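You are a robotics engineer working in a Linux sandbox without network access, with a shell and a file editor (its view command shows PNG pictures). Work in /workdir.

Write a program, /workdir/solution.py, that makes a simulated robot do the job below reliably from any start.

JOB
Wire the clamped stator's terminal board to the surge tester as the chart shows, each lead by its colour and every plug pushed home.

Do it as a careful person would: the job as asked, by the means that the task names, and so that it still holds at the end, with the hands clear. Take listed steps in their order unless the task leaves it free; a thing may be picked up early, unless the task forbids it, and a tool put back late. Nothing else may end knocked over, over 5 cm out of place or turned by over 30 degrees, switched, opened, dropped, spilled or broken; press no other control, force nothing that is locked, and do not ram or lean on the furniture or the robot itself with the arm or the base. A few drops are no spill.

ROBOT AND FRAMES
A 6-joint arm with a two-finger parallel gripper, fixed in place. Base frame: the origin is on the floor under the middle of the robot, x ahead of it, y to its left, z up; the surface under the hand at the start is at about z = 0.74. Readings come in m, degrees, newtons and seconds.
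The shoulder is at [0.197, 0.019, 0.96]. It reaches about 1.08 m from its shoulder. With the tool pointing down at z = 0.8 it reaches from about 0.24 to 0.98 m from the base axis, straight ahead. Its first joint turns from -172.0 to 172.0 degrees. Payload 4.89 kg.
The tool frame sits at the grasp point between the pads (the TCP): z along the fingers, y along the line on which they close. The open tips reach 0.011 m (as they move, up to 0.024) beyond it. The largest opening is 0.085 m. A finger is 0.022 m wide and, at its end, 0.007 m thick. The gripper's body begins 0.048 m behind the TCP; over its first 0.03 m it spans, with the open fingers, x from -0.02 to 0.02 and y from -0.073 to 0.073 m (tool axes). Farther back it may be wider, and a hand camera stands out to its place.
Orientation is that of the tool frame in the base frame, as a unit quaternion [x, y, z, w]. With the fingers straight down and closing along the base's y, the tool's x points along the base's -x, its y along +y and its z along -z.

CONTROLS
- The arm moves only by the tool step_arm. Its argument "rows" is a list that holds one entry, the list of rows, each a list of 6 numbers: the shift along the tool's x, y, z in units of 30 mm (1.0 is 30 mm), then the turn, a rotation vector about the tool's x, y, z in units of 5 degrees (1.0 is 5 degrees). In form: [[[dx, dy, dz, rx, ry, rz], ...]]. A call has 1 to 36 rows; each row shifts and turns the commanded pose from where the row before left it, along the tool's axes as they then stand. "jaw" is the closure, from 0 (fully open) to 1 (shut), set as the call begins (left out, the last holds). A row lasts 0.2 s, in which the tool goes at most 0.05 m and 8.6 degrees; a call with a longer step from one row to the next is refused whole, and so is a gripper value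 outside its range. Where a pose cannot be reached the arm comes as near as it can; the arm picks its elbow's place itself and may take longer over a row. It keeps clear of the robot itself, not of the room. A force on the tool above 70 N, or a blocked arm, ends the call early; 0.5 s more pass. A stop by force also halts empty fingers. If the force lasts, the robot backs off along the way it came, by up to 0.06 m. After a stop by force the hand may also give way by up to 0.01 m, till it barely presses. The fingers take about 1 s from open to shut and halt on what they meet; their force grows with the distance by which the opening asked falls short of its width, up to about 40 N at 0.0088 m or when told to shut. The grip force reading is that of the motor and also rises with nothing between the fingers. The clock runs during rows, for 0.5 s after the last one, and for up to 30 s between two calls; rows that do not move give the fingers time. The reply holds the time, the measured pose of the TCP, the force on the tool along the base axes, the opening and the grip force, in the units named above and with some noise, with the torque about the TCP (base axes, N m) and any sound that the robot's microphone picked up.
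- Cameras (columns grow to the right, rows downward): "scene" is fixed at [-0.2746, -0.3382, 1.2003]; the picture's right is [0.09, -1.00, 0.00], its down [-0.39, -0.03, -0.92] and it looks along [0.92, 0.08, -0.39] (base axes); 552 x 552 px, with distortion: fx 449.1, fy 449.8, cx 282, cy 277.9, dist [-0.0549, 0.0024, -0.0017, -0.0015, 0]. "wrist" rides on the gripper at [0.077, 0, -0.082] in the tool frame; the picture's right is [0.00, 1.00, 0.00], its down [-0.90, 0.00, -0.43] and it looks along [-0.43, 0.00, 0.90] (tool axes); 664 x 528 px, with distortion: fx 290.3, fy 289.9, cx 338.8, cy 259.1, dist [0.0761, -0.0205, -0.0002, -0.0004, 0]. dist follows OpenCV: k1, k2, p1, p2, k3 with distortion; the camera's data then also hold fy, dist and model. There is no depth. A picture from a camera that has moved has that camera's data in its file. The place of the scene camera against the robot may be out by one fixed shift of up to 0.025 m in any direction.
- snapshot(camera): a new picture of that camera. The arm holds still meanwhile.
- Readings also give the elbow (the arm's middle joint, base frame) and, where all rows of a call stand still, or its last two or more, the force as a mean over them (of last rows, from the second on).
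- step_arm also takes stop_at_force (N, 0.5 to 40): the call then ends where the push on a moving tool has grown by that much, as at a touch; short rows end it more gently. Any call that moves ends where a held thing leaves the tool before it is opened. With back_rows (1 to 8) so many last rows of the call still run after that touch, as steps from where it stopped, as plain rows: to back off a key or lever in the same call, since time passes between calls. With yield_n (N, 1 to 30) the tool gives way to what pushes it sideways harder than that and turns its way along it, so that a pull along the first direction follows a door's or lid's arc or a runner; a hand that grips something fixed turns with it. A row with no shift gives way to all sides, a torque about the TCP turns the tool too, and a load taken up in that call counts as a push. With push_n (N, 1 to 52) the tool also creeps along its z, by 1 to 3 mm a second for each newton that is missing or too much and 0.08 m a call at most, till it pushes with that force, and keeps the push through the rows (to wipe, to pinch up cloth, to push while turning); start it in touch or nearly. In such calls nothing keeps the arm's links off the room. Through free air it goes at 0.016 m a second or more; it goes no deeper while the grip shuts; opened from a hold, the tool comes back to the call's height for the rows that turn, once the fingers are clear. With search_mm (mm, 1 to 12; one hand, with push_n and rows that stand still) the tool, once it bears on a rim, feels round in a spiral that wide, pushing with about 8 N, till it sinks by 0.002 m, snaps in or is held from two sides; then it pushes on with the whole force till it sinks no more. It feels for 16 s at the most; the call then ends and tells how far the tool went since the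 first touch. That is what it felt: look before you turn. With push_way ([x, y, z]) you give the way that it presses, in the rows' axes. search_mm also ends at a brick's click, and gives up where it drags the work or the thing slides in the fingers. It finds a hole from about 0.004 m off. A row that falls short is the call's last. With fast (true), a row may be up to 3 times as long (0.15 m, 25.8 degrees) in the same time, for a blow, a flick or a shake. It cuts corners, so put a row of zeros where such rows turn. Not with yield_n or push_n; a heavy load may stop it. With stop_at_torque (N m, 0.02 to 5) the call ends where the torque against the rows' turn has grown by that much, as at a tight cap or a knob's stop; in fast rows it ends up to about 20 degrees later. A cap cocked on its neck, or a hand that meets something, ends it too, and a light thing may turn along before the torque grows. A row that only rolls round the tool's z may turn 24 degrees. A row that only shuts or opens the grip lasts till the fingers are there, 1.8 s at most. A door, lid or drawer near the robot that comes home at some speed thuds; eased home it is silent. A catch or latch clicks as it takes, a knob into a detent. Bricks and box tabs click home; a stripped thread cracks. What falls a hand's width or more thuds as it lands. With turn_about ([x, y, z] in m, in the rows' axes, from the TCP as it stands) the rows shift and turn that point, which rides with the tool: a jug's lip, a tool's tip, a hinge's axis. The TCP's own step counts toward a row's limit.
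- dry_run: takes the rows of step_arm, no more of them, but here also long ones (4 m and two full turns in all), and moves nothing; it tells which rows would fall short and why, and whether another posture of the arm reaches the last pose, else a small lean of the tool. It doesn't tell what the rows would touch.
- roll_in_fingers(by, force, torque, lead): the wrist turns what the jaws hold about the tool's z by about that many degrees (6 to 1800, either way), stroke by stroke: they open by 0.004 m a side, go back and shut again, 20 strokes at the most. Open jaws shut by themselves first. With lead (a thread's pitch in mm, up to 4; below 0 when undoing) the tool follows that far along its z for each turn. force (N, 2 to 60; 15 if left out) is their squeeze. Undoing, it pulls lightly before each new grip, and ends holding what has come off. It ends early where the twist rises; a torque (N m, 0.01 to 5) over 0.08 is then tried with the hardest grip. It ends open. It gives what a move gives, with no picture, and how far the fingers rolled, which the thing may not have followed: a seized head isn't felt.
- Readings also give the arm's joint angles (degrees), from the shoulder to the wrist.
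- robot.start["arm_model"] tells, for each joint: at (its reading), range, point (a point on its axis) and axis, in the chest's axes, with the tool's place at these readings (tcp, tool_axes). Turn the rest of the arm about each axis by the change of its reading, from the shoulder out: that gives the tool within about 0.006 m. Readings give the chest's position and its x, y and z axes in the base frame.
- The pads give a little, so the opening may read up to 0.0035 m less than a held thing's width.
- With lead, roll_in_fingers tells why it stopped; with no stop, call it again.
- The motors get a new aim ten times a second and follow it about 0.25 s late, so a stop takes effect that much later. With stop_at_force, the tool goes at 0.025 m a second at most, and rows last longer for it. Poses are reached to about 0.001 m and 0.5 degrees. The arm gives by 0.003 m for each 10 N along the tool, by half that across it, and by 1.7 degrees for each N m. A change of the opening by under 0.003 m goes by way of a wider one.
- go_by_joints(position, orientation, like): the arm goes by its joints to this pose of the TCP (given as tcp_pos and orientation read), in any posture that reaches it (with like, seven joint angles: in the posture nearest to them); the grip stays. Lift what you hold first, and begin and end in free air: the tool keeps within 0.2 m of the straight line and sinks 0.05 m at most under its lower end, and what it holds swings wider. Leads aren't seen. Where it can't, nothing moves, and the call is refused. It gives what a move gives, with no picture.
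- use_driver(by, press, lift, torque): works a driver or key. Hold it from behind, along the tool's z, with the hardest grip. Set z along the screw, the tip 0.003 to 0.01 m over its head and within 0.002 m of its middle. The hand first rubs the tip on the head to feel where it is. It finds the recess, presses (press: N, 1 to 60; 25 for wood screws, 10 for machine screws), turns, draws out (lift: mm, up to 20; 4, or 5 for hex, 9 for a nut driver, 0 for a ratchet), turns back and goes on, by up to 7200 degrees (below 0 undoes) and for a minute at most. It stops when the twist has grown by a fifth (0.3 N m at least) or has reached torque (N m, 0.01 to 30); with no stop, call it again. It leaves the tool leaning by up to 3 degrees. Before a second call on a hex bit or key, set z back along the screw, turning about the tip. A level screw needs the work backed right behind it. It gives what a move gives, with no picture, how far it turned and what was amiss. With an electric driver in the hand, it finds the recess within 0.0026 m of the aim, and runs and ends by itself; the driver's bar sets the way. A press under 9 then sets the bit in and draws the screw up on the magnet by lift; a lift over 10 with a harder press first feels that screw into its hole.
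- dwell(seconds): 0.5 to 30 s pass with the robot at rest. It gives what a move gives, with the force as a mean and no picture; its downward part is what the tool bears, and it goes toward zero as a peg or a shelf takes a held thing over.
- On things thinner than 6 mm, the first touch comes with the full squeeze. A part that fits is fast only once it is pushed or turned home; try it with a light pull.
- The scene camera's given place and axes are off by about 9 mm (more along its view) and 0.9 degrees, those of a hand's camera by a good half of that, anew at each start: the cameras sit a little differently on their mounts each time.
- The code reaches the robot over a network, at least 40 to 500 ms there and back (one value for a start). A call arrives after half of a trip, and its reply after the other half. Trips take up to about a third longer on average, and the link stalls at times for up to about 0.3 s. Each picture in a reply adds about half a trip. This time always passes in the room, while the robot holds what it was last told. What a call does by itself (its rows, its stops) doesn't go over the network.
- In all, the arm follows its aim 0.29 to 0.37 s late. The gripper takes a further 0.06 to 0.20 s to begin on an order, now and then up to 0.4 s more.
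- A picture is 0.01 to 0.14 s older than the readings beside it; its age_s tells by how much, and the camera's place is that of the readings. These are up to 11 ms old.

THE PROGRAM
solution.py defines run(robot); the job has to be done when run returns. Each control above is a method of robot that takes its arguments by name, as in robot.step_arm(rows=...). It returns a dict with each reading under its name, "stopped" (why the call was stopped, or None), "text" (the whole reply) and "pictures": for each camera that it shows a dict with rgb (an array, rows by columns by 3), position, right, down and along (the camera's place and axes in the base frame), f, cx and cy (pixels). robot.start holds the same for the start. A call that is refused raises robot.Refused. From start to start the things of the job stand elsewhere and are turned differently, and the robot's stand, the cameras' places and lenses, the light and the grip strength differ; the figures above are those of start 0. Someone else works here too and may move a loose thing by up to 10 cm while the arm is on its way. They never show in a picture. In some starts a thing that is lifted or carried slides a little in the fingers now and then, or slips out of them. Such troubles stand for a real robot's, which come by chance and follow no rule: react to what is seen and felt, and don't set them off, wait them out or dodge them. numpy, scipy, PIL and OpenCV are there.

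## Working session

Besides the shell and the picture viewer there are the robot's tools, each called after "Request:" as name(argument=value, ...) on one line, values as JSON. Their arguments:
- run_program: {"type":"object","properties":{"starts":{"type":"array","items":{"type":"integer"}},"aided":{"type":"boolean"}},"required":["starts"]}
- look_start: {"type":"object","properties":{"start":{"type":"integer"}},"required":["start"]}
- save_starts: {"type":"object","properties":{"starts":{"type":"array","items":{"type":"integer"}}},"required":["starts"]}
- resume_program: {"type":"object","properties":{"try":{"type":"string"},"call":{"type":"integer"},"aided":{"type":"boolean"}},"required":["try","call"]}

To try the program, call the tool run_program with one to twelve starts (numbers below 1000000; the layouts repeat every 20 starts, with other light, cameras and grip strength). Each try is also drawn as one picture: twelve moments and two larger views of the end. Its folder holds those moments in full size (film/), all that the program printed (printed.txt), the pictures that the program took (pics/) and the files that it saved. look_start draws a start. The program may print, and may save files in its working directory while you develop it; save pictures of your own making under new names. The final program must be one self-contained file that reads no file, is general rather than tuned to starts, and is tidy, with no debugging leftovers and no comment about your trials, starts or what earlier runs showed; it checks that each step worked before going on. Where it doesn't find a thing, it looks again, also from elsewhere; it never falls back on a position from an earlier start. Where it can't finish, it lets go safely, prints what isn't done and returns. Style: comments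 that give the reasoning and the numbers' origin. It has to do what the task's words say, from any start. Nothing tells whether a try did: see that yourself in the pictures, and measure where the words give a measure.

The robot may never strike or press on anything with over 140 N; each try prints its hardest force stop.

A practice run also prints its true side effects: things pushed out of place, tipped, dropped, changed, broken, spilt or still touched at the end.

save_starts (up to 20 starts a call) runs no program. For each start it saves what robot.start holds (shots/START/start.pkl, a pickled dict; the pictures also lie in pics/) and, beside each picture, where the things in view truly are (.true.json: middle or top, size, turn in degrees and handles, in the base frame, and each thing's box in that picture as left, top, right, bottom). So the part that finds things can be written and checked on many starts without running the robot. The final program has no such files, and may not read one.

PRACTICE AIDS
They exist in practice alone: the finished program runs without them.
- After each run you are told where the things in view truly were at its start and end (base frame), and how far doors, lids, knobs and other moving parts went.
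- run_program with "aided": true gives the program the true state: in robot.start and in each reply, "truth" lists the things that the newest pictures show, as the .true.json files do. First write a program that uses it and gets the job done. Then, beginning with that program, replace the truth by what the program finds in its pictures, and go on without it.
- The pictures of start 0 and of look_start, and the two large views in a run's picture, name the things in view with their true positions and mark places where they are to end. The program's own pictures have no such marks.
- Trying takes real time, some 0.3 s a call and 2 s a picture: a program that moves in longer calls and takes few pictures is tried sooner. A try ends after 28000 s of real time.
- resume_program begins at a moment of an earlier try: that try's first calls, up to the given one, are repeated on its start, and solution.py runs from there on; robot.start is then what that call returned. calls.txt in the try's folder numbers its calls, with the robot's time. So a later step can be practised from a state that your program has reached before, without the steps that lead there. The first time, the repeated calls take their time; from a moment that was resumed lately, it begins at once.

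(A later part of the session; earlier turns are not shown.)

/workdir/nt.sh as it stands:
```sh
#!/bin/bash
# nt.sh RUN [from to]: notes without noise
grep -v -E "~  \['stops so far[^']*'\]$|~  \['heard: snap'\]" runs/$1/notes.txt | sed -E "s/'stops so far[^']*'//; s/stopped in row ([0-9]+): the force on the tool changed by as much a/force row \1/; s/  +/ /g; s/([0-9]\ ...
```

```bash
cd /workdir && cat src/y_shift.py src/z_run.py
```

```text
# ---------------------------------------------------------------- moving a plug that lies awkwardly

LEAD = 0.45           # length of a cable
ROUND_CABLE = 0.016   # opening that clears a cable by 6 mm a side
ROUND_PIN = 0.009     # opening with which a finger fits between the pins of two plugs that touch
CAGE = 0.018          # opening in which a lying plug is loose but cannot swing away


def steep_pose(point, yaw, tilt, depth):
    """Fingers astride something that runs through `point` along `yaw`, their lowest corner `depth` below it."""
    lowest = PAD_CORNER[2] * np.cos(tilt) - PAD_CORNER[0] * abs(np.sin(tilt))
    return point - heading(yaw) * 0.02 * np.sin(tilt) + UP * (lowest - depth), tool_axes(yaw, tilt, np.pi)


def turned(pose, about, angle, shift):
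    """The pose turned about the upright through a point, then shifted."""
    turn = Rot.from_rotvec(UP * angle).as_matrix()
    return about + turn @ (pose[0] - about) + shift, turn @ pose[1]


def trail(nodes, shifts):
    """Where a chain's last two nodes end up when its first is drawn along each of the shifts."""
    lengths = np.linalg.norm(np.diff(nodes, axis=0), axis=1)
    chains = np.repeat(nodes[None], len(shifts), axis=0)
    for _ in range(40):
        chains[:, 0] += shifts / 40
        for k, length in enumerate(lengths):
            chains[:, k + 1] = chains[:, k] + length * unit(chains[:, k + 1] - chains[:, k])
    return chains[:, -2], chains[:, -1]


class Shifter(Hands):
    """Brings a plug that the leaning hand cannot take to where it can."""

    def handiness(self, middles, yaws, others):
        """For plugs that would lie so: 1 if they and slightly different ones can be taken, less if only some can."""
        bench = self.bench
        ways = np.c_[np.cos(yaws), np.sin(yaws), 0 * yaws]
        faces = middles + ways * BODY / 2
        u, v, _ = bench.local(middles).T
        # The table ends 0.21 m in front of the panels' middle and 0.6 m to either side.
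        free = (u > -0.15) & (np.abs(v) < 0.52) & (np.minimum(bench.room(faces + ways * PIN), bench.room(faces - ways * BODY)) > 0.012)
        for other in others:
            free &= other.gap(middles) > 0.03
        slant, share = np.radians(35), np.zeros(len(faces))
        for swivel in (-0.25, 0, 0.25) if free.any() else ():
            axes = Rot.from_euler("ZYZ", [(yaw + swivel, np.pi / 2 + slant, np.pi) for yaw in yaws[free]]).as_matrix()
            poses = list(zip(faces[free] - axes @ plug_in_hand(slant)[0], axes))
            share[free] += np.max([(self.clearance(poses, 0.045, kin) > 0.004) * (0.9 if kin.sense > 0 else 1) for kin in self.arm.postures], 0) / 3
        return share

    def steep_grips(self, point, way, depth, opening, others, tilts, swivels=(0,)):
        """Ways to stand the fingers astride a plug or a cable, as (cost, posture, turn from `way`, tilt)."""
        grips = []
        for kin in self.arm.postures:
            tries = [(back + swivel, tilt) for back in (0, np.pi) for swivel in swivels for tilt in np.radians(tilts)]
            poses = [steep_pose(point, bearing(way) + turn, tilt, depth) for turn, tilt in tries]
            gaps = np.minimum(*(self.clearance([moved(pose, UP * up) for pose in poses], opening, kin) for up in (0.003, LOOK_UP)))
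            grips += [(abs(tilt - 0.2) + 2 * abs(np.sin(turn)) + 0.4 * (kin is not self.arm.kin), kin, turn, tilt)
                      for (turn, tilt), pose, gap in zip(tries, poses, gaps) if gap > 0.002 and fingers_fit(pose, opening, others)]
        return sorted(grips, key=lambda grip: grip[0])

    def slack(self, colour, points, spent=0.0):
        """How much cable is left over between points and the lead's standing plug, from which 0.1 m goes to come down."""
        mates = self.sockets_with(colour)
        if not mates:
            return np.ones(np.shape(points)[:-1])
        return LEAD - spent - 0.10 - np.linalg.norm((points - self.bench.sockets[mates[0]])[..., :2], axis=-1)

    def handy_places(self, plug, sight, socket):
        """Ways in which this plug could lie instead and be taken to its socket, the least trouble first."""
        bench, others = self.bench, sight.others(plug)
        u, v, turn = (m.ravel() for m in np.meshgrid(np.arange(-0.12, 0.15, 0.03), np.arange(-0.48, 0.49, 0.03), np.arange(-1.2, 1.21, 0.3)))
        places, yaws = bench.origin + np.c_[u, v, 0 * u + RADIUS] @ bench.frame, bench.yaw + turn
        ways = np.c_[np.cos(yaws), np.sin(yaws), 0 * yaws]
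        far = np.linalg.norm(places - plug.middle, axis=1)
        clutter = np.max([sight.cables.clutter(places + ways * a + np.cross(UP, ways) * b) for a in (-0.015, 0, 0.015) for b in (-0.015, 0, 0.015)], 0)
        cost = (5 * far + 0.7 * np.abs(wrap(yaws - bearing(plug.way))) + 0.5 * clutter + 0.3 * np.abs(turn)
                + 0.5 * self.worn(places, 0.04) + 0.5 * (np.abs(v) < 0.2) * bool(self.standing))
        order = np.flatnonzero((far > 0.025) & (far < 0.45) & (self.slack(plug.colour, places) > 0))
        order = order[np.argsort(cost[order])][:1200]
        handy = self.handiness(places[order], yaws[order], others)
        tried = []
        for k in order[np.argsort(cost[order] + 3 * (1 - handy) + 99 * (handy < 0.5))][:np.sum(handy >= 0.5)]:
            if len(tried) < 25 and not any(np.linalg.norm(places[k] - places[t]) < 0.035 and abs(turn[k] - turn[t]) < 0.35 for t in tried):
                tried.append(k)
                laid = Plug(plug.colour, places[k] + ways[k] * BODY / 2, ways[k])
                if self.plan(laid, others, socket):
                    yield laid

    def hop(self, start, end, kin):
        """Poses that lift a held plug as little as will do and lower it to just above another place, or None."""
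        for height in (0.03, 0.08, 0.14, 0.18):
            a, b = (at_height(pose, max(pose[0][2] + 0.015, end[0][2] + height)) for pose in (start, end))
            path = through(moved(start, UP * 0.004), a, b, moved(end, UP * 0.01))
            if self.passable(path, 0.03, 0.002, kin) and (height == 0.18 or self.clearance(between(a, b), 0.03, kin, self.with_arches()).min() > -0.05):
                return path
        return None

    def move_plug(self, plug, sight, socket):
        """Take a plug from above, by its body or else by its pin, and lay it in a handy place.  Returns whether there was a way to."""
        others = sight.others(plug)
        grips = [(cost + extra + 0.8 * bool(turn) + self.worn(plug.at(along), 0.01), along, opening, kin, turn, tilt)
                 for extra, along, opening, tilts in ((0, -BODY / 2, ROUND_PLUG, (-15, 0, 15, 30, 45)), (1.2, PIN, ROUND_PIN, (-15, 0, 15)))
                 for cost, kin, turn, tilt in self.steep_grips(plug.at(along), plug.way, 0.0065, opening, others, tilts)]
        for laid in self.handy_places(plug, sight, socket) if grips else ():
            for _, along, opening, kin, turn, tilt in sorted(grips, key=lambda grip: grip[0])[:12]:
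                def pose_for(p):
                    return steep_pose(p.at(along), bearing(p.way) + turn, tilt, 0.0065)

                path = self.hop(pose_for(plug), pose_for(laid), kin)
                if path:
                    note("move", self.bench.local(plug.middle), self.bench.local(laid.middle), np.degrees(wrap(bearing(laid.way) - bearing(plug.way))), along, kin.sense, turn, tilt)
                    self.spots += [plug.at(along), laid.middle]
                    self.grip_plug(plug, kin, pose_for, opening)
                    self.carry(path, step=0.02, settle=1, wary=True)
                    self.arm.go(*pose_for(laid), step=0.004, stop_at_force=3)
                    self.last_seen[plug.colour] = laid.middle
                    if along > 0 or turn or not self.lean_over(laid, others, socket):
                        self.let_go()
                    return True
        return False

    def lean_over(self, plug, others, socket):
        """Change to the leaning grasp without letting the plug free, since its cable would spring back; then put it in."""
        arm = self.arm
        plan = self.plan(plug, others, socket, [arm.kin])
        if not plan:
            return False
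        _, slant, yaw = plan
        grasp = grasp_pose(plug, slant)
        # The pads' corner sags by 2 mm as the hand leans over.
        path = through(arm.aim, moved(arm.aim, UP * 0.003), moved(grasp, UP * 0.003), grasp)
        if not self.passable(path, CAGE, 0):
            return False
        self.gripped = None
        arm.grip(CAGE)
        if not arm.follow(path, settle=2, stop_at_force=7) and arm.pose[0][2] > grasp[0][2] + 0.004:
            return False
        note("lean", np.degrees(slant), np.degrees(yaw - self.bench.yaw), (arm.pose[0] - grasp[0]) * 1000)
        arm.look()
        self.close(THICK)
        self.deliver(Plug(plug.colour, plug.face, heading(bearing(arm.pose[1][:, 2]))), socket, yaw)
        return True

    def draw_cable(self, plug, sight, socket):
        """Take a plug's cable and draw the plug along the table.  Returns whether there was a way to."""
        bench, line, others = self.bench, sight.cables.trace(plug), sight.others(plug)
        angles, lengths = (m.ravel() for m in np.meshgrid(np.arange(-1.75, 1.76, 0.25), (0.05, 0.08, 0.12, 0.16, 0.21)))
        options, last = [], -9
        for i in range(4, min(len(line) - 2, 40)):
            way = unit(line[i - 2] - line[i + 2])
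            beside = np.array([line[i] + way * a + np.cross(UP, way) * b for a in (-0.01, 0, 0.01) for b in (-0.014, -0.01, -0.007, 0.007, 0.01, 0.014)])
            if i < last + 4 or sight.cables.clutter(beside).max() > 0.5 or bench.local(line[i])[0] < -0.2:
                continue
            grips = self.steep_grips(line[i], way, 0.001, ROUND_CABLE, others + [plug], (-15, 0, 15, 30, 45, 60), (0, -0.4, 0.4, -0.8, 0.8))
            if not grips:
                continue
            last = i
            shifts = np.array([heading(bearing(-way) + a) * d for a, d in zip(angles, lengths)])
            boots, middles = trail(np.vstack([line[i:2:-5], line[0], np.r_[plug.middle[:2], line[0, 2]]]), shifts)
            handy = self.handiness(middles + UP * 0.0055, np.arctan2(*(middles - boots).T[1::-1]), others)
            slack = self.slack(plug.colour, line[i] + shifts, 0.006 * i)
            good = (bench.local(line[i] + shifts)[:, 0] > -0.19) & (slack > min(0, self.slack(plug.colour, line[i], 0.006 * i)))
            good &= (handy > 0.25) & (np.linalg.norm(middles - plug.middle, axis=1) > 0.025)
            cost = grips[0][0] + 0.02 * i + self.worn(line[i], 0.015) + 3 * lengths + 0.3 * np.abs(angles) + 3 * (1 - handy)
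            options += [(cost[k], line[i], way, grips, shifts[k], angles[k], middles[k]) for k in np.flatnonzero(good)]
        for _, point, way, grips, shift, angle, middle in sorted(options, key=lambda o: o[0])[:60]:
            for _, kin, turn, tilt in grips[:4]:
                pose = steep_pose(point, bearing(way) + turn, tilt, 0.001)
                # The hand turns with the cable, so that no kink is left to spring back.
                for share in (1, 0.5, 0):
                    end = turned(pose, point, share * np.clip(angle, -1, 1), shift + UP * 0.008)
                    if self.passable(between(moved(pose, UP * 0.008), end), ROUND_CABLE, 0.003, kin):
                        note("draw", len(line), bench.local(point), shift @ bench.frame.T, bench.local(middle), kin.sense, turn, tilt)
                        self.spots.append(point)
                        self.grip_cable(plug.colour, point, way, kin, pose)
                        self.arm.go(*moved(self.arm.aim, UP * 0.008), settle=0)
                        self.arm.go(*end, step=0.02, stop_at_force=5)
                        self.let_go()
                        self.last_seen[plug.colour] = middle
                        return True
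        return False

    def grip_cable(self, colour, point, way, kin, pose):
        """Look at a cable once more from just above, set the fingers down astride it and close them."""
        arm = self.arm
        self.travel(moved(pose, UP * LOOK_UP), kin, opening=ROUND_PLUG)
        top = TopView(arm.look(), self.bench, 0.002, point, 0.06)
        offsets, side = np.arange(-0.012, 0.0121, 0.001), np.cross(UP, way)
        like = top.read(top.like[..., COLOURS.index(colour)], point + offsets[:, None, None] * side + np.linspace(-0.008, 0.008, 9)[:, None] * way)
        like = np.convolve(like.mean(1), np.ones(3) / 3, "same") - 10 * np.abs(offsets)
        note("cable", like.max(), offsets[like.argmax()])
        if like.max() < 0.2:
            raise Trouble("the cable is not where it was seen")
        pose = moved(pose, side * offsets[like.argmax()])
        arm.go(*moved(pose, UP * 0.012), step=0.02, opening=ROUND_CABLE, stop_at_force=6)
        arm.go(*moved(pose, -UP * 0.003), step=0.003, stop_at_force=3)
        arm.go(*moved(arm.pose, UP * 0.001), settle=0)
        self.close(THIN)

    def haul_paths(self, socket):
        """How to lay out anew the lead that stands in a socket: (posture, pose at the socket, high path, low path), or None.

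        Both paths run from the table to the socket.  Taken backward, the high one lifts the whole lead, lets its
        far plug touch down beside the panels and draws it toward the robot, so that its pin ends up pointing away."""
        bench, point = self.bench, self.bench.sockets[socket]
        loose = [bench.local(self.last_seen[c])[1] for c in self.open_colours() if c in self.last_seen and c != self.standing[socket]]
        sides = sorted((1, -1), key=lambda side: sum(v * side > 0 for v in loose) + np.linalg.norm(bench.at(0, 0.3 * side) - self.base))
        for side, top, kin, slant, back in product(sides, (0.55, 0.47, 0.42), self.arm.postures, np.radians([30, 45]), (0.12, 0.04)):
            held = plug_in_hand(slant)
            lay = grasp_pose(Plug("", bench.at(back - 0.08, 0.27 * side, RADIUS), heading(bench.yaw)), slant)
            corners = [(back - 0.08, 0.27 * side, 0.05), (back - 0.23, 0.31 * side, 0.25), (back, 0.35 * side, 0.42),
                       (back, 0.35 * side, top), (-0.03, bench.local(point)[1], top)]
            for yaw, _ in sorted(zip(*self.insertion_yaws(held, socket, kin)), key=lambda y: abs(y[0] - bench.yaw) - 50 * y[1])[:4]:
                high = self.turning_path(lay, upright_pose(point + UP * 0.09, held, yaw), held[0], corners, kin, 0.002)
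                low = high and self.carry_path(lay, held, socket, yaw, kin, 0.002)
                if low:
                    return kin, upright_pose(point, held, yaw), high, low
        return None

    def haul(self, colour):
        """Pull out a lead's standing plug and lay the lead out anew.  Returns whether there was a way to."""
        arm, mates = self.arm, self.sockets_with(colour)
        paths = mates and self.haul_paths(mates[0])
        if not paths:
            return False
        kin, home, high, low = paths
        note("haul", colour, kin.sense, self.bench.local(high[0][0]), np.degrees(bearing(home[1][:, 2]) - self.bench.yaw))
        self.reach_standing(home, kin)
        self.close(THICK)
        pops = arm.heard("pop")
        arm.go(*moved(arm.aim, UP * 0.03), step=0.004)
        if arm.heard("pop") > pops:
            self.pops += 1
            del self.standing[mates[0]]
        if mates[0] in self.standing:
            self.withdraw()
            raise Trouble("the standing plug did not come out")
        self.last_seen[colour] = high[0][0]
        if not self.go_back(high):
            self.go_back(low)
        self.set_down()
        self.let_go()
        return True

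# ---------------------------------------------------------------- the job

class Job(Shifter):
    """Decides afresh after every step, from what stands in the sockets and what is seen on the table."""

    PATIENCE, STEPS = 16, 100   # tries for one plug, and for all

    def __init__(self, robot):
        super().__init__(robot)
        self.wanted = [None] * 12                       # the chart's colour for each socket
        self.tried = {colour: [] for colour in COLOURS}   # what has been tried since a plug of this colour last went home

    def burden(self, plug, sight):
        """How much it speaks against taking this plug next.

        A cable drags along what lies on it, and an outer plug's cable sweeps its twin against the units.  A lead
        that has been begun is finished before more cables come to lie on it."""
        def out(p):
            return abs(self.bench.local(p.middle)[1])

        covers = sight.cables.covers(plug, [colour for colour in self.open_colours() if colour != plug.colour])
        sweeps = any(p.colour == plug.colour and out(p) < out(plug) and self.bench.room(p.middle) < 0.09 for p in sight.plugs)
        return (3 * covers + 2 * sweeps + 10 * out(plug) + 5 * (1 - plug.quality) + 0.5 * self.worn(plug.middle, 0.01)
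                - 2.5 * len(self.sockets_with(plug.colour)) + 0.4 * len(self.tried[plug.colour]))

    def socket_for(self, plug):
        """The nearer socket comes first, so that the twin is dragged least."""
        empty = [socket for socket in range(12) if self.wanted[socket] == plug.colour and socket not in self.standing]
        return min(empty, key=lambda socket: np.linalg.norm(self.bench.sockets[socket] - plug.face))

    def choose(self, colours):
        """The colour to work on next, and a sight that shows a loose plug of it, if one was found."""
        begun = [colour for colour in colours if self.sockets_with(colour)]
        sight = self.find(begun or colours)
        if not sight:
            self.phantoms = []
            return min(begun or colours, key=lambda colour: len(self.tried[colour])), None
        plug = min((p for p in sight.plugs if p.colour in colours), key=lambda p: self.burden(p, sight))
        note("seen", *["%s %.2f %.1f," % (p.colour[:3], p.quality, self.burden(p, sight)) for p in sight.plugs], [p.colour[:3] for p in sight.doubtful])
        self.side = np.sign(self.bench.local(plug.face)[1])
        if (self.tried[plug.colour] or plug.quality < 0.9 or unit(sight.eye - plug.face)[2] < 0.8
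                or not self.plan(plug, sight.others(plug), self.socket_for(plug))):
            closer = self.overview(plug.middle, 0.25)
            own = [p for p in closer.plugs if p.colour == plug.colour]
            if all(p.gap(plug.middle) > 0.01 for p in own):
                self.phantoms.append(plug.middle)
            if own or plug.quality < 0.9:
                sight = closer
        return plug.colour, sight

    def work_on(self, colour, sight):
        """Do the simplest thing for this lead that is possible and has not failed too often."""
        tried = self.tried[colour]
        self.wary = bool(tried)
        plugs = [p for p in sight.plugs if p.colour == colour] if sight else []
        burdens = [self.burden(p, sight) for p in plugs]
        options = [(rank + burden - min(burdens), way, (plug, sight, self.socket_for(plug))) for plug, burden in zip(plugs, burdens)
                   for way, rank in ((self.connect, 0), (self.move_plug, 1.5), (self.draw_cable, 2.6))]
        if plugs or not sight or len(tried) > 2:
            options.append((3.4, self.haul, (colour,)))
        # After the plug has been shifted, taking it as it lies deserves a fresh try.
        counts = tried if not tried or tried[-1] == self.connect else [way for way in tried if way != self.connect]
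        for _, way, arguments in sorted(options, key=lambda option: option[0] + counts.count(option[1])):
            note("==", colour, arguments[-1], way.__name__, len(plugs), len(tried))
            tried.append(way)
            if way(*arguments):
                return
            tried.pop()
        tried += [None] * (1 if sight else 4)
        raise Trouble(f"the {colour} plug lies where the hand cannot get at it" if plugs else f"no loose {colour} plug was seen")

    def check_standing(self):
        """A plug was heard to pop out.  Feel the standing ones, the least visible first, and press them home."""
        arm, bench = self.arm, self.bench
        view = self.look_at(bench.at(-0.04, 0, PANEL_HEIGHT), 0.33, yaw=bench.yaw, lean=0.3)

        def visible(socket):
            plug = Plug("", bench.sockets[socket], -UP)
            return fit_plug([view], plug, lambda face, way: np.r_[(face - plug.face) / 0.001, way[:2] / 0.02], (0.0015,)).quality

        held = plug_in_hand(np.radians(35))
        for socket in sorted(self.standing, key=visible):
            ways = [(gap - (kin is not arm.kin), kin, yaw) for kin in arm.postures for yaw, gap in zip(*self.insertion_yaws(held, socket, kin))]
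            if self.pops < arm.heard("pop") and ways:
                _, kin, yaw = max(ways, key=lambda way: way[0])
                # Held 5 mm higher than usual, a plug that stands proud can be pushed all the way.
                home = upright_pose(bench.sockets[socket] + UP * 0.005, held, yaw)
                self.reach_standing(home, kin)
                arm.grip(0)
                note("check", socket, arm.width)
                if arm.width < THICK[0]:
                    del self.standing[socket]
                self.pops += socket not in self.standing or self.push_home(home, arm.heard("snap"))
                self.withdraw()
        self.pops = arm.heard("pop")

    def recover(self):
        """After trouble: put down what the hand holds and take the hand away."""
        try:
            if self.holding():
                self.set_down()
            self.let_go()
            self.rise()
        except Trouble as trouble:
            print(trouble)

    def do(self):
        self.wanted = self.colours_of_sockets(self.survey())
        for side in (1, -1):
            self.overview(self.bench.at(0.05, 0.33 * side))
        self.side = -1
        for _ in range(self.STEPS):
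            colours, before = [c for c in self.open_colours() if len(self.tried[c]) < self.PATIENCE], set(self.standing)
            try:
                if self.pops < self.arm.heard("pop"):
                    self.check_standing()
                elif colours:
                    self.work_on(*self.choose(colours))
                else:
                    break
            except Trouble as trouble:
                print(f"Trying again: {trouble}")
                note("trouble", trouble)
                self.recover()
            for socket in set(self.standing) - before:
                self.tried[self.wanted[socket]], self.spots = [], []
        # The hand ends open and well above the leads.
        self.travel(self.viewpoint(self.bench.at(-0.04, 0, PANEL_HEIGHT), 0.35, self.bench.yaw), opening=0.085)


def run(robot):
    job = Job(robot)
    try:
        job.do()
    except Trouble as trouble:
        print(trouble)
    for socket in range(12):
        if socket not in job.standing:
            print(f"Not done: socket {socket % 6 + 1} of the {'tester' if socket >= 6 else 'terminal board'} lacks its {job.wanted[socket] or ''} plug")
```

```bash
cd /workdir && cat src/f_plugs.py src/d_bench.py; cat devwrap.py tl.py pm.py
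```

```text
# ---------------------------------------------------------------- plugs

# A plug as measured in close pictures, along its axis from the body's front face.
PIN, BODY, BOOT, RADIUS, PIN_RADIUS = 0.016, 0.032, 0.010, 0.0075, 0.002
HOLD = 0.023   # how far behind the face the pads hold a plug, so that the finger tips stay 8 mm off the panel


class Plug:
    """Middle of the body's front face and the way the pin points."""

    def __init__(self, colour, face, way, quality=0.0):
        self.colour, self.face, self.way, self.quality = colour, np.array(face, float), unit(way), quality
        self.middle = self.at(-BODY / 2)

    def at(self, along):
        return self.face + self.way * along

    def gap(self, points):
        """Distance of points from the pin, the body and the boot."""
        along = (points - self.face) @ self.way
        off = np.linalg.norm(points - self.face - along[..., None] * self.way, axis=-1)
        return np.min([np.hypot(np.maximum(off - radius, 0), along - np.clip(along, low, high))
                       for low, high, radius in ((0, PIN, PIN_RADIUS), (-BODY, 0, RADIUS), (-BODY - BOOT, 0, 0.004))], axis=0)


class TopView:
    """A picture laid out on a level plane in the bench's frame, with each cell's likeness to the leads' colours."""

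    CELL = 0.0015

    def __init__(self, view, bench, height, middle, reach):
        self.view, self.bench, self.height = view, bench, height
        steps = np.arange(-reach, reach, self.CELL)
        self.corner = bench.local(middle)[:2] - reach
        u, v = np.meshgrid(self.corner[0] + reach + steps, self.corner[1] + reach + steps, indexing="ij")
        self.points = bench.origin + np.dstack([u, v, np.full_like(u, height)]) @ bench.frame
        uv = view.project(self.points)
        self.rgb = sample(view.rgb, uv)
        self.seen = view.inside(uv) & (sample(view.hand, uv) == 0) & ~bench.hides(view.pos, self.points)
        # The ground's brightness: a median over 6 cm, in which the thin leads do not count.
        grey = self.rgb.mean(2).astype(np.uint8)
        grey[~self.seen] = np.median(grey[self.seen]) if self.seen.any() else 0
        self.ground = cv2.medianBlur(grey, 41).astype(np.float32) + 1
        self.like = (likeness(self.rgb, self.ground) * self.seen[..., None]).astype(np.float32)

    def read(self, layer, points):
        cells = (self.bench.local(points)[..., :2] - self.corner) / self.CELL
        return sample(np.ascontiguousarray(layer, np.float32), cells[..., ::-1])

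    def rough_plugs(self, colour):
        """Poses in which a plug of this colour may lie in the plane, best first."""
        like = np.ascontiguousarray(self.like[..., COLOURS.index(colour)])
        thick = cv2.filter2D(like, -1, disc_kernel(0, 0.0055, self.CELL))
        around = cv2.filter2D(like, -1, disc_kernel(0.020, 0.025, self.CELL))
        middles = self.points[(thick > 0.55) & (around < 0.5) & (thick > cv2.dilate(thick, np.ones((5, 5))) - 0.12)]
        if len(middles) == 0:
            return []
        middles = middles[::len(middles) // 1500 + 1]
        tint = np.log(self.rgb.astype(np.float32) + 10)
        brass = tint[..., :2].min(2) - tint[..., 2]
        angles = np.radians(np.arange(0, 360, 10))
        ways = np.c_[np.cos(angles), np.sin(angles), 0 * angles]

        def mean(layer, along, across):
            """Mean over spots given in mm from the body's middle, for every middle and every way."""
            a, b = (m.reshape(-1, 1, 1) / 1000 for m in np.meshgrid(along, across))
            return self.read(layer, middles[:, None, None] + a * ways + b * np.cross(UP, ways)).mean(1)

        body = mean(like, (-13, -8, -3, 3, 8, 13), (-4.5, 0, 4.5))
        # The twin may lie right beside it, so one free side is nearly enough.
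        sides = [0.6 * mean(like, (-12, 0, 12), (12.5 * s,)) + 0.6 * mean(like, (-23, 23), (7 * s,)) for s in (-1, 1)]
        beside = 0.7 * np.minimum(*sides) + 0.3 * np.maximum(*sides)
        tail = mean(like, (-23, -27), (0,)) - mean(like, (37, 40), (0,))
        pin = np.clip(mean(brass, (24, 27, 30), (0,)) - mean(brass, (24, 27, 30), (-6, 6)), -0.1, 0.4)
        score = body - beside + 0.25 * tail + pin
        best = [(i, score[i].argmax()) for i in np.argsort(-score.max(1)) if score[i].max() > 0.9]
        return [Plug(colour, middles[i] + ways[k] * BODY / 2, ways[k], score[i, k]) for i, k in best]

    def plugs(self, colour):
        """The plugs of this colour that lie in the plane, and things that may be plugs but did not fit well."""
        tried, fits = [], []
        for rough in self.rough_plugs(colour):
            if len(tried) < 10 and not (any(p.quality > 0.9 and p.gap(rough.middle) < 0.005 for _, p in fits) or any(
                    np.linalg.norm(t.middle - rough.middle) < 0.005 and t.way @ rough.way > 0.99 for t in tried)):
                tried.append(rough)
                fits.append((rough, fit_lying(self.view, rough)))
        sure, doubtful = [], []
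        for rough, plug in sorted(fits, key=lambda f: -f[1].quality - 0.3 * f[0].quality):
            if any(p.gap(plug.middle) < 0.005 for p in sure + doubtful):
                continue
            if plug.quality > 0.75 and plug.quality + rough.quality > 1.85:
                sure.append(plug)
            elif rough.quality > 1.1 and plug.quality + rough.quality > 1.7:
                doubtful.append(rough)
        return sure, doubtful

    def trace(self, plug):
        """Points 6 mm apart along the cable from a plug's boot on, as far as its colour can be followed."""
        like = np.ascontiguousarray(self.like[..., COLOURS.index(plug.colour)])
        points, angle, blind = [np.r_[plug.at(-BODY - BOOT)[:2], self.bench.table + self.height]], bearing(-plug.way), 0
        turns = np.linspace(-0.6, 0.6, 13)
        while len(points) < 45 and blind < 4:
            ways = np.array([heading(angle + t) for t in turns])
            ahead = self.read(like, points[-1] + ways[:, None] * np.array([0.003, 0.006, 0.009, 0.012])[:, None]).mean(1)
            k = (ahead - 0.2 * np.abs(turns)).argmax()
            blind = blind + 1 if ahead[k] < 0.15 else 0
            angle += turns[k]
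            points.append(points[-1] + 0.006 * heading(angle))
        return np.array(points[:len(points) - blind])

    def covers(self, plug, colours):
        """How often cables of these other colours pass over the half of the cable that is next to this plug."""
        line = self.trace(plug)[:38]
        if len(line) < 3 or not colours:
            return 0
        fine = np.array([np.interp(np.arange(0, len(line) - 1, 0.2), np.arange(len(line)), c) for c in line.T]).T
        across = np.cross(UP, unit(np.gradient(fine, axis=0)))[:, None] * np.linspace(-0.002, 0.002, 5)[:, None]
        like = self.read(self.like, fine[:, None] + across)
        own = like[..., COLOURS.index(plug.colour)].max(1)
        other = like[:, 2, [COLOURS.index(c) for c in colours]].max(1)
        hidden = (own < 0.5 * np.median(own)) & (other > 0.4)
        return int(np.sum(np.diff(np.flatnonzero(hidden), prepend=-9) > 4))

    def clutter(self, points):
        """How much each place looks like some lead."""
        return self.read(self.like.max(2), points)


# The outline as rows of (place along the axis, radius, rounding, way the end faces or 0 for a side, angle from the middle).
OUTLINE = np.array([(-s, RADIUS, 0, 0, a) for s in np.linspace(0.003, BODY - 0.004, 6) for a in (-90, 90)]
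                   + [(s, PIN_RADIUS, 0, 0, a) for s in (0.008, 0.011) for a in (-90, 90)]
                   + [(-BODY - s, 0.0041 - 0.12 * s, 0, 0, a) for s in (0.004, 0.0075) for a in (-90, 90)]
                   + [(-0.0016, RADIUS - 0.0016, 0.0016, 1, a) for a in (-55, -42, -30, 30, 42, 55)]
                   + [(0.003 - BODY, RADIUS - 0.003, 0.003, -1, a) for a in (-80, -65, 65, 80)]
                   + [(PIN - 0.001, 0.0002, 0.001, 1, a) for a in (-20, 0, 20)])


def outline(face, way, eye, table=OUTLINE):
    """Points on the outline of a plug, or of many, as seen from `eye`, and the outward normals there."""
    def dot(a, b):
        return (a * b).sum(-1, keepdims=True)

    along, radius, rounding, sense, angle = table.T[:, :, None]
    face, way = face[..., None, :], way[..., None, :]
    middle = face + way * along
    near = eye - face - way * dot(eye - face, way)
    distance = np.sqrt(dot(near, near))
    near = near / distance
    # A side's edge is where the sight line grazes it; of a rim, the half shows that reaches farther out.
    angle = np.where(sense == 0, np.sign(angle) * np.arccos(np.minimum(radius / distance, 0.9)), np.radians(angle))
    half = np.where(sense * dot(middle - eye, way) < 0, -1, 1)
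    radial = half * near * np.cos(angle) + np.cross(way, near) * np.sin(angle)
    spot = middle + radius * radial
    normal = unit(np.cross(np.cross(way, radial), spot - eye) + 1e-12)
    normal = np.where(sense == 0, radial, normal * np.sign(dot(normal, radial + sense * way)))
    return spot + rounding * normal, normal


def fit_plug(views, guess, doubt, spans=(0.004, 0.0025, 0.0015)):
    """Fit a plug's pose to its edges in the pictures.  `doubt(face, way)` gives further misses that should be zero.

    The quality is the share of outline points that found an edge within 0.5 mm or 0.7 pixels."""
    across = unit(np.cross(guess.way, UP if abs(guess.way[2]) < 0.9 else heading(0)))
    turns = np.array([across, np.cross(guess.way, across)])

    def pose(x):
        return guess.face + x[:3], unit(guess.way + x[3:5] @ turns)

    x = np.zeros(6)   # shift, turn, and the pixels by which blur and shading move every edge outward
    for span in spans:
        seen = []
        for view in views:
            points, normals = outline(*pose(x), view.pos)
            uv = view.project(points)
            out = view.project(points + 0.001 * normals) - uv
            per_mm = np.linalg.norm(out, axis=1)
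            out /= per_mm[:, None] + 1e-9
            steps = np.arange(-1, 1.001, 0.04) * max(span * 1000 * np.median(per_mm), 2.5)
            line = uv[:, None] + out[:, None] * steps[None, :, None]
            change = sample(view.tones, line + 0.5 * out[:, None]) - sample(view.tones, line - 0.5 * out[:, None])
            slope = np.linalg.norm(change, axis=2)
            peak = (slope * np.exp(-0.7 * (steps / steps[-1]) ** 2)).argmax(1)
            weight = np.maximum(slope - 0.6 * slope[np.arange(len(peak)), peak][:, None], 0)
            weight *= np.abs(steps[None] - steps[peak][:, None]) < 1.5
            edge = uv + out * ((weight * steps).sum(1) / (weight.sum(1) + 1e-9))[:, None]
            use = view.inside(uv, 4) & (slope[np.arange(len(peak)), peak] > 3)
            seen.append((view, edge, out, use, np.maximum(0.7, 0.5 * per_mm)))

        def edge_misses(x):
            return np.concatenate([(((view.project(outline(*pose(x), view.pos)[0]) - edge) * out).sum(1) + x[5]) * use
                                   for view, edge, out, use, _ in seen])

        def misses(x):
            m = edge_misses(x) / 0.35
            return np.r_[np.sign(m) * np.sqrt(4 * np.log1p(m * m / 4)), doubt(*pose(x)), x[5] / 0.2]

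        x = least_squares(misses, x, x_scale=[0.001] * 3 + [0.03] * 2 + [0.3], max_nfev=12).x
    good = (np.abs(edge_misses(x)) < np.concatenate([s[4] for s in seen])) & np.concatenate([s[3] for s in seen])
    return Plug(guess.colour, *pose(x), good.mean())


def fit_lying(view, rough):
    """A lying plug's pose from one picture.  Its height is taken as known, since shadows spoil a guess from its size."""
    return fit_plug([view], rough, lambda face, way: [(face - way * BODY / 2 - rough.middle)[2] / 0.0004, (way - rough.way)[2] / 0.02])


# Spots on one side of a held plug, as in OUTLINE, and their weights; a weight below 0 wants no edge there.
FLANK = np.array([(s / 1000, PIN_RADIUS, 0, 0, 90, 0.7) for s in range(6, 14)]
                 + [(s / 1000, PIN_RADIUS, 0, 0, 90, -0.7) for s in range(18, 22)]
                 + [(-s / 1000, 0.0072, 0, 0, 90, 0.5) for s in range(1, 5)]
                 + [(-BODY - s / 1000, 0.0041 - 0.00012 * s, 0, 0, 90, 0.7) for s in range(4, 10)]
                 + [(-BODY - BOOT - s / 1000, 0.0033, 0, 0, 90, -0.5) for s in range(2, 5)]
                 + [(PIN - 0.002, 0.0001, 0.002, 1, a, 1.5) for a in (0, 30)]
                 + [(-0.0016, RADIUS - 0.0018, 0.0016, 1, a, 1.2) for a in (28, 40, 52, 65)]
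                 + [(0.003 - BODY, RADIUS - 0.003, 0.003, -1, a, 0.7) for a in (60, 75)]
                 + [(0.0003 - BODY - BOOT, 0.0025, 0.0003, -1, a, 0.8) for a in (50, 65)])


def plug_between_fingers(sights, held):
    """Face and way in tool axes of the plug in the hand, from pictures (view, tool pose) with different backgrounds.

    Between flat pads a plug can only turn about where they hold it and slide along, so that is searched.  An edge
    counts as far as it shows on both sides of the plug and in every picture, which one of the background does not."""
    pivot, slant = held[0] - held[1] * HOLD, np.arctan2(held[1][0], held[1][2])
    table = np.vstack([FLANK[:, :5], FLANK[:, :5] * [1, 1, 1, 1, -1]])
    camera, (place, axes) = sights[0]
    best = np.zeros(3)   # turn, slide, and shift sideways with the fingers
    for spans, counts in (((0, 0, 0.002), (1, 1, 41)), ((0.72, 0.014, 0), (37, 41, 1)), ((0.06, 0.0015, 0.001), (13, 11, 21))):
        tries = np.array([m.ravel() for m in np.meshgrid(*(b + np.linspace(-s, s, c) for b, s, c in zip(best, spans, counts)))]).T
        ways = np.c_[np.sin(slant + tries[:, 0]), 0 * tries[:, 0], np.cos(slant + tries[:, 0])]
        faces = pivot + ways * (HOLD + tries[:, 1:2]) + [0, 1, 0] * tries[:, 2:]
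        points, normals = outline(place + faces @ axes.T, ways @ axes.T, camera.pos, table)
        pixels = [camera.project(points + side * normals) for side in (-0.0004, 0.0004)]
        edges = []
        for view, _ in sights:
            inner, outer = (sample(view.tones, uv) for uv in pixels)
            edges.append(np.tanh(np.linalg.norm(outer - inner, axis=2) / (inner + outer + 60).sum(2) / 0.07) ** 0.7)
        edge = (np.min(edges, axis=0) + np.mean(edges, axis=0)) / 2
        score = np.minimum(*np.split(edge, 2, axis=1)) @ FLANK[:, 5] - np.abs(tries) @ (2, 50, 0)
        k = score.argmax()
        best = tries[k]
    return faces[k], ways[k]

# ---------------------------------------------------------------- the bench

PANEL_HEIGHT = 0.0405   # of both socket panels over the table, by triangulation and by touch


class Bench:
    """The fixed things, in a frame between the two panels: u away from the reader, v to the left, h over the table."""

    def __init__(self, panels):
        self.sockets = np.vstack([grid_points(p) for p in panels])
        self.yaw = bearing(heading(panels[0][3]) + heading(panels[1][3]))
        self.away, self.left = heading(self.yaw), heading(self.yaw + np.pi / 2)
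        self.table = self.sockets[:, 2].mean() - PANEL_HEIGHT
        self.origin = np.r_[self.sockets[:, :2].mean(0), self.table]
        self.frame = np.array([self.away, self.left, UP])
        (bu, bv, _), (tu, tv, _) = (self.local(p[:3]) for p in panels)
        # Outlines (u from, u to, v from, v to, top) as triangulated from the hand camera, in metres from each panel.
        self.boxes = np.array([
            (bu - 0.062, bu + 0.062, bv - 0.079, bv + 0.079, PANEL_HEIGHT),   # terminal board
            (bu - 0.070, bu + 0.200, bv - 0.086, bv + 0.086, 0.007),          # its base plate
            (bu + 0.060, bu + 0.180, bv - 0.048, bv + 0.048, 0.098),          # stator and its tails
            (bu + 0.115, bu + 0.150, bv - 0.075, bv + 0.075, 0.090),          # clamps
            (tu - 0.062, tu + 0.062, tv - 0.079, tv + 0.079, PANEL_HEIGHT),   # tester's panel
            (tu + 0.060, tu + 0.182, tv - 0.079, tv + 0.079, 0.093),          # tester's housing
            *[(0.245 + 0.5 * h, 0.5, -0.25, 0.23, h + 0.06) for h in np.arange(0, 0.3, 0.06)]])   # leaning chart

    def local(self, points):
        return (np.asarray(points) - self.origin) @ self.frame.T

    def at(self, u, v, h=0.0):
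        return self.origin + np.array([u, v, h]) @ self.frame

    def room(self, points, boxes=None):
        """Distance from points to the nearest fixed thing on the table."""
        boxes = self.boxes if boxes is None else boxes
        p = self.local(points)[..., None, :]
        du = np.maximum(boxes[:, 0] - p[..., 0], p[..., 0] - boxes[:, 1])
        dv = np.maximum(boxes[:, 2] - p[..., 1], p[..., 1] - boxes[:, 3])
        gaps = np.stack([du, dv, p[..., 2] - boxes[:, 4]], -1)
        return (np.linalg.norm(np.maximum(gaps, 0), axis=-1) + np.minimum(gaps.max(-1), 0)).min(-1)

    def hides(self, eye, points):
        """Whether a fixed thing stands between the eye and each point."""
        eye, way = self.local(eye), self.local(points) - self.local(eye)
        way[np.abs(way) < 1e-9] = 1e-9
        hidden = np.zeros(way.shape[:-1], bool)
        for u0, u1, v0, v1, top in self.boxes:
            a, b = ((np.array(corner) - eye) / way for corner in ((u0, v0, -1), (u1, v1, top)))
            hidden |= np.minimum(a, b).max(-1) < np.minimum(np.maximum(a, b).min(-1), 1)
        return hidden

# ---- development wrapper
import json as _json, pickle as _pickle
np.set_printoptions(precision=4, suppress=True, linewidth=220)
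_SKIP=('time_s','tcp_pos','orientation','wrist_force','wrist_torque','width','gripper_force','joint angles','elbow','chest position','chest axes',"joints allow a turn about the tool's z of",'truth','mean force')
_LIMIT=1900
class _Late(BaseException): pass
class _Spy:
    def __init__(s,robot):
        s._r=robot; s.start=robot.start; s.Refused=robot.Refused; s.n=0; s.pics=0; s.last=robot.start; s.truth=robot.start.get('truth')
        s.f=open('log.jsonl','w'); s.notes=open('notes.txt','w'); s.told=[]
    def __getattr__(s,name):
        fn=getattr(s._r,name)
        def call(**kw):
            if s.last['time_s']-s.start['time_s']>_LIMIT: raise _Late()
            r=fn(**kw); s.n+=1
            rec={k:v for k,v in r.items() if k not in('pictures','text')}
            rec['call']=s.n; rec['name']=name; rec['kw']={k:v for k,v in kw.items() if k!='rows'}
            if 'rows' in kw: rec['nrows']=len(kw['rows'][0])
            if r.get('truth') is not None: s.truth=r['truth']
            if name=='snapshot':
                s.pics+=1; rec['pic']=s.pics; rec['position']=list(r['pictures'][kw['camera']]['position'])
            elif 'tcp_pos' in r:
                s.last=r
                extra=[l for l in r['text'].split('\n') if l.split(':')[0] not in _SKIP]
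                rec['extra']=extra
                extra=[e[:70] for e in extra if not e.startswith('stop') and e not in s.told]
                s.told+=[e for e in extra if e.startswith('hardest')]
                if extra or r['stopped']: note('  ~',(r['stopped'] or '')[:60],extra)
            s.f.write(_json.dumps(rec,default=lambda o:np.asarray(o).tolist())+'\n'); s.f.flush()
            return r
        return call
_SPY=None
def note(*a):
    print(f'[{_SPY.n} p{_SPY.pics} t{_SPY.last["time_s"]}]',*[round(float(x),4) if isinstance(x,(float,np.floating)) else x for x in a],file=_SPY.notes,flush=True)
_run=run
def run(robot):
    global _SPY
    _SPY=_Spy(robot)
    try: _run(_SPY)
    except _Late: print('DEV TIME LIMIT')
    note('end')
import json,sys
from dev import *
# tl.py RUN colour from to : truth of a colour's plugs in the bench frame
run='runs/'+sys.argv[1]; M,b=runsurvey(run); prev=None
for l in open(run+'/log.jsonl'):
    r=json.loads(l)
    if int(sys.argv[3])<=r['call']<=int(sys.argv[4]) and 'tcp_pos' in r:
        s=' '.join('%s y%d t%d'%((b.local(t['centre'])*1000).round().astype(int),np.degrees(wrap(np.radians(t['yaw']-90)-b.yaw)),t['tilt']) for t in r.get('truth') or [] if t['name']==sys.argv[2]+' plug')
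        print(r['call'],'tcp',(b.local(r['tcp_pos'])*1000).round().astype(int),'F',r['wrist_force'],'w',round(r['width']*1000,1),s if s!=prev else '',(r['stopped'] or '')[:16],r.get('heard',''))
        prev=s
import sys
from dev import *
# pm.py run cols scale crop(x0,y0,x1,y1 or -) picnumbers...
run='runs/'+sys.argv[1]; P=runpics(run); ims=[]
for k in sys.argv[5:]:
    im=cv2.imread(P[int(k)-1][0]+'.png')
    if sys.argv[4]!='-':
        x0,y0,x1,y1=map(int,sys.argv[4].split(',')); im=im[y0:y1,x0:x1].copy()
    cv2.putText(im,k,(3,16),0,0.6,(255,0,255),2); ims.append(im)
mont(ims,'v/a.png',int(sys.argv[2]),float(sys.argv[3]))
```

```bash
cd /workdir && ./nt.sh 013_start14 | tail -90; ls runs/013_start14
```

```text
[342 p74 t1204.7] grip 0.003 [-0.15 -0.05 0.45]
[348 p75 t1216.3] seen red 0.94 5.0, yel 1.00 12.9, blu 0.94 3.5, whi 0.97 4.6, whi 0.94 7.4, []
[348 p75 t1216.3] == blue 8 connect 1 0
[348 p75 t1216.3] plan -1 35.0 70.0 [0.088 0.274 0.007]
[353 p76 t1240.7] near 1.0 [0.319 1.104 0.064] -0.000
[356 p76 t1247.0] grip 0.014 [0.11 0. 0. ]
[360 p78 t1255.4] held [ 0.006 -0. 0.038] [0.570 0. 0.821] 0.0 -1.4 -0.7
[363 p78 t1264.7] in [0. 0. 0.] [0.455 0.112 4.652] [0.43 0.24 3.13]
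[364 p78 t1267.4] home [-0.3 -0.5 -2.047] [ 1.37 0.21 17.7 ] 1
[370 p79 t1283.4] seen yel 1.00 3.8, whi 0.88 2.6, whi 0.91 4.6, ['red']
[372 p80 t1290.3] == white 2 connect 2 0
[372 p80 t1290.3] == white 2 move_plug 2 0
[372 p80 t1290.3] move [-0.115 0.199 0.007] [-0.12 0.27 0.007] -30.343 0.016 -1 0 0.261
[375 p81 t1305.8] near 0.697 [-1.683 -0.879 0.234] 0.019
[379 p81 t1313.2] grip 0.003 [-0.23 0.23 -0.07]
[385 p82 t1326.9] seen red 0.85 0.4, yel 1.00 9.8, whi 1.00 5.8, whi 0.94 8.2, []
[387 p83 t1333.0] == red 6 connect 1 1
[387 p83 t1333.0] == red 6 move_plug 1 1
[387 p83 t1333.0] move [-0.076 0.172 0.007] [-0.03 0.27 0.007] -25.665 0.016 1 3.141 0.261
[389 p83 t1345.5] trouble a move was refused: it found no way there; nothing moved
[395 p84 t1352.4] seen red 0.85 0.8, yel 1.00 9.8, whi 1.00 5.8, whi 0.94 8.2, []
[397 p85 t1358.2] == red 6 connect 1 2
[397 p85 t1358.2] == red 6 draw_cable 1 2
[397 p85 t1358.2] == red red haul 1 2
[397 p85 t1358.2] haul red -1 [0.005 0.27 0.022] 80.0
[402 p85 t1379.2] grip 0.014 [-0.57 -0.6 3.13]
[403 p85 t1381.9] ~ ['heard: pop']
[410 p86 t1446.7] seen red 1.00 3.7, red 1.00 7.5, yel 1.00 3.8, []
[412 p87 t1455.9] == red 3 connect 2 3
[412 p87 t1455.9] == red 3 draw_cable 2 3
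[412 p87 t1455.9] draw 45 [-0.085 0.257 0.002 ] [-0.069 -0.040 0. ] [-0.046 0.263 0.002 ] -1 0 0.261
[416 p88 t1470.8] cable 0.932 -0.002
[418 p88 t1475.6] ~ force row 8 []
[420 p88 t1477.7] grip 0.002 [ 0.07 -0.04 0.15]
[427 p89 t1495.6] seen red 1.00 3.9, red 1.00 7.7, yel 1.00 9.8, []
[431 p90 t1506.4] == red 3 connect 2 4
[431 p90 t1506.4] plan 1 30.0 10.0 [-0.071 0.219 0.007]
[433 p90 t1524.5] trouble a move was refused: it found no way there; nothing moved
[439 p91 t1532.1] seen red 1.00 4.8, red 1.00 8.1, yel 1.00 9.8, []
[443 p92 t1542.6] == red 3 connect 2 5
[443 p92 t1542.6] plan 1 30.0 10.0 [-0.071 0.218 0.007]
[445 p92 t1560.6] trouble a move was refused: it found no way there; nothing moved
[451 p93 t1568.6] seen red 1.00 5.7, red 1.00 8.5, yel 1.00 9.8, []
[455 p94 t1579.8] == red 3 connect 2 6
[455 p94 t1579.8] plan 1 30.0 10.0 [-0.071 0.219 0.007]
[457 p94 t1593.2] trouble a move was refused: it found no way there; nothing moved
[463 p95 t1601.2] seen red 1.00 6.6, red 0.97 9.0, yel 1.00 9.8, []
[467 p96 t1611.4] == red 3 connect 2 7
[467 p96 t1611.4] plan 1 30.0 10.0 [-0.071 0.219 0.007]
[469 p96 t1629.8] trouble a move was refused: it found no way there; nothing moved
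[475 p97 t1637.9] seen red 1.00 12.3, red 1.00 7.5, yel 1.00 9.8, []
[479 p98 t1648.5] == red 3 move_plug 2 8
[479 p98 t1648.5] move [-0.074 0.234 0.007] [0. 0.24 0.007] 27.152 0.016 1 0 0.261
[481 p98 t1666.4] trouble a move was refused: it found no way there; nothing moved
[487 p99 t1674.4] seen red 1.00 8.0, red 0.97 9.8, yel 1.00 9.8, []
[491 p100 t1684.2] == red 3 connect 2 9
[491 p100 t1684.2] plan 1 30.0 10.0 [-0.071 0.219 0.007]
[493 p100 t1701.6] trouble a move was refused: it found no way there; nothing moved
[499 p101 t1709.6] seen red 1.00 8.8, red 1.00 10.1, yel 1.00 9.8, []
[503 p102 t1719.5] == red 3 draw_cable 2 10
[503 p102 t1719.5] draw 30 [-0.083 0.289 0.002 ] [-0.043 0.023 0. ] [-0.089 0.272 0.002 ] -1 3.141 0.261
[507 p103 t1731.4] cable 0.912 0.0
[509 p103 t1736.2] ~ force row 8 []
[511 p103 t1738.6] grip 0.002 [ 0.05 -0.01 0.13]
[517 p104 t1749.0] seen red 1.00 8.6, red 0.97 7.2, yel 1.00 6.7, []
[519 p105 t1758.1] == yellow 7 move_plug 1 9
[519 p105 t1758.1] move [-0.179 0.261 0.007] [-0.12 0.33 0.007] -61.235 -0.016 -1 0 0.523
[522 p106 t1773.5] near 0.909 [-1.075 0.306 0.376] -0.007
[525 p106 t1780.0] grip 0.014 [0.14 0.04 0.14]
[529 p106 t1791.1] lean 30.0 -50.0 [-0.592 -0.138 0.372]
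[531 p107 t1792.5] grip 0.015 [-0.2 0.01 0.05]
[535 p109 t1819.8] held [0.004 0. 0.037] [0.499 0. 0.866] 0.0 5.2 -0.9
[538 p109 t1826.8] ~ force row 6 []
[538 p109 t1826.8] in [0. 0. 0.] [-0.125 0.286 14.869] [0.6 1. 1.4]
[539 p109 t1829.3] ~ force row 9 []
[539 p109 t1829.3] in [ 0.959 -1.153 0. ] [ 1.574 -0.913 7.869] [ 0.2 0.2 -2.9]
[540 p109 t1832.4] home [-1.1 0. 0.169] [ 0. 0.05 13.62] 1
[546 p110 t1848.5] seen red 0.97 7.3, red 0.97 8.7, whi 0.97 2.5, whi 0.97 4.5, []
[548 p111 t1854.7] == white 2 connect 2 1
[548 p111 t1854.7] == white 2 connect 2 1
[548 p111 t1854.7] == white 2 move_plug 2 1
[548 p111 t1854.7] move [-0.113 0.190 0.007] [-0.12 0.27 0.007] -31.781 0.016 -1 0 0.261
[551 p112 t1869.2] near 0.848 [-1.651 0.756 0.506] 0.015
[555 p112 t1876.9] grip 0.004 [-0.46 -0.23 2.8 ]
[557 p112 t1884.2] ~ force row 5 []
[561 p113 t1890.2] seen red 0.97 11.7, red 0.97 7.3, whi 0.82 4.0, whi 0.82 6.1, []
[563 p114 t1897.0] == white 2 connect 2 2
[563 p114 t1897.0] == white 2 connect 2 2
[563 p114 t1897.0] plan -1 35.0 70.0 [-0.120 0.252 0.007]
[564 p114 t1904.8] end
calls.txt
film
film.png
log.jsonl
notes.txt
pics
printed.txt
solution.py
```

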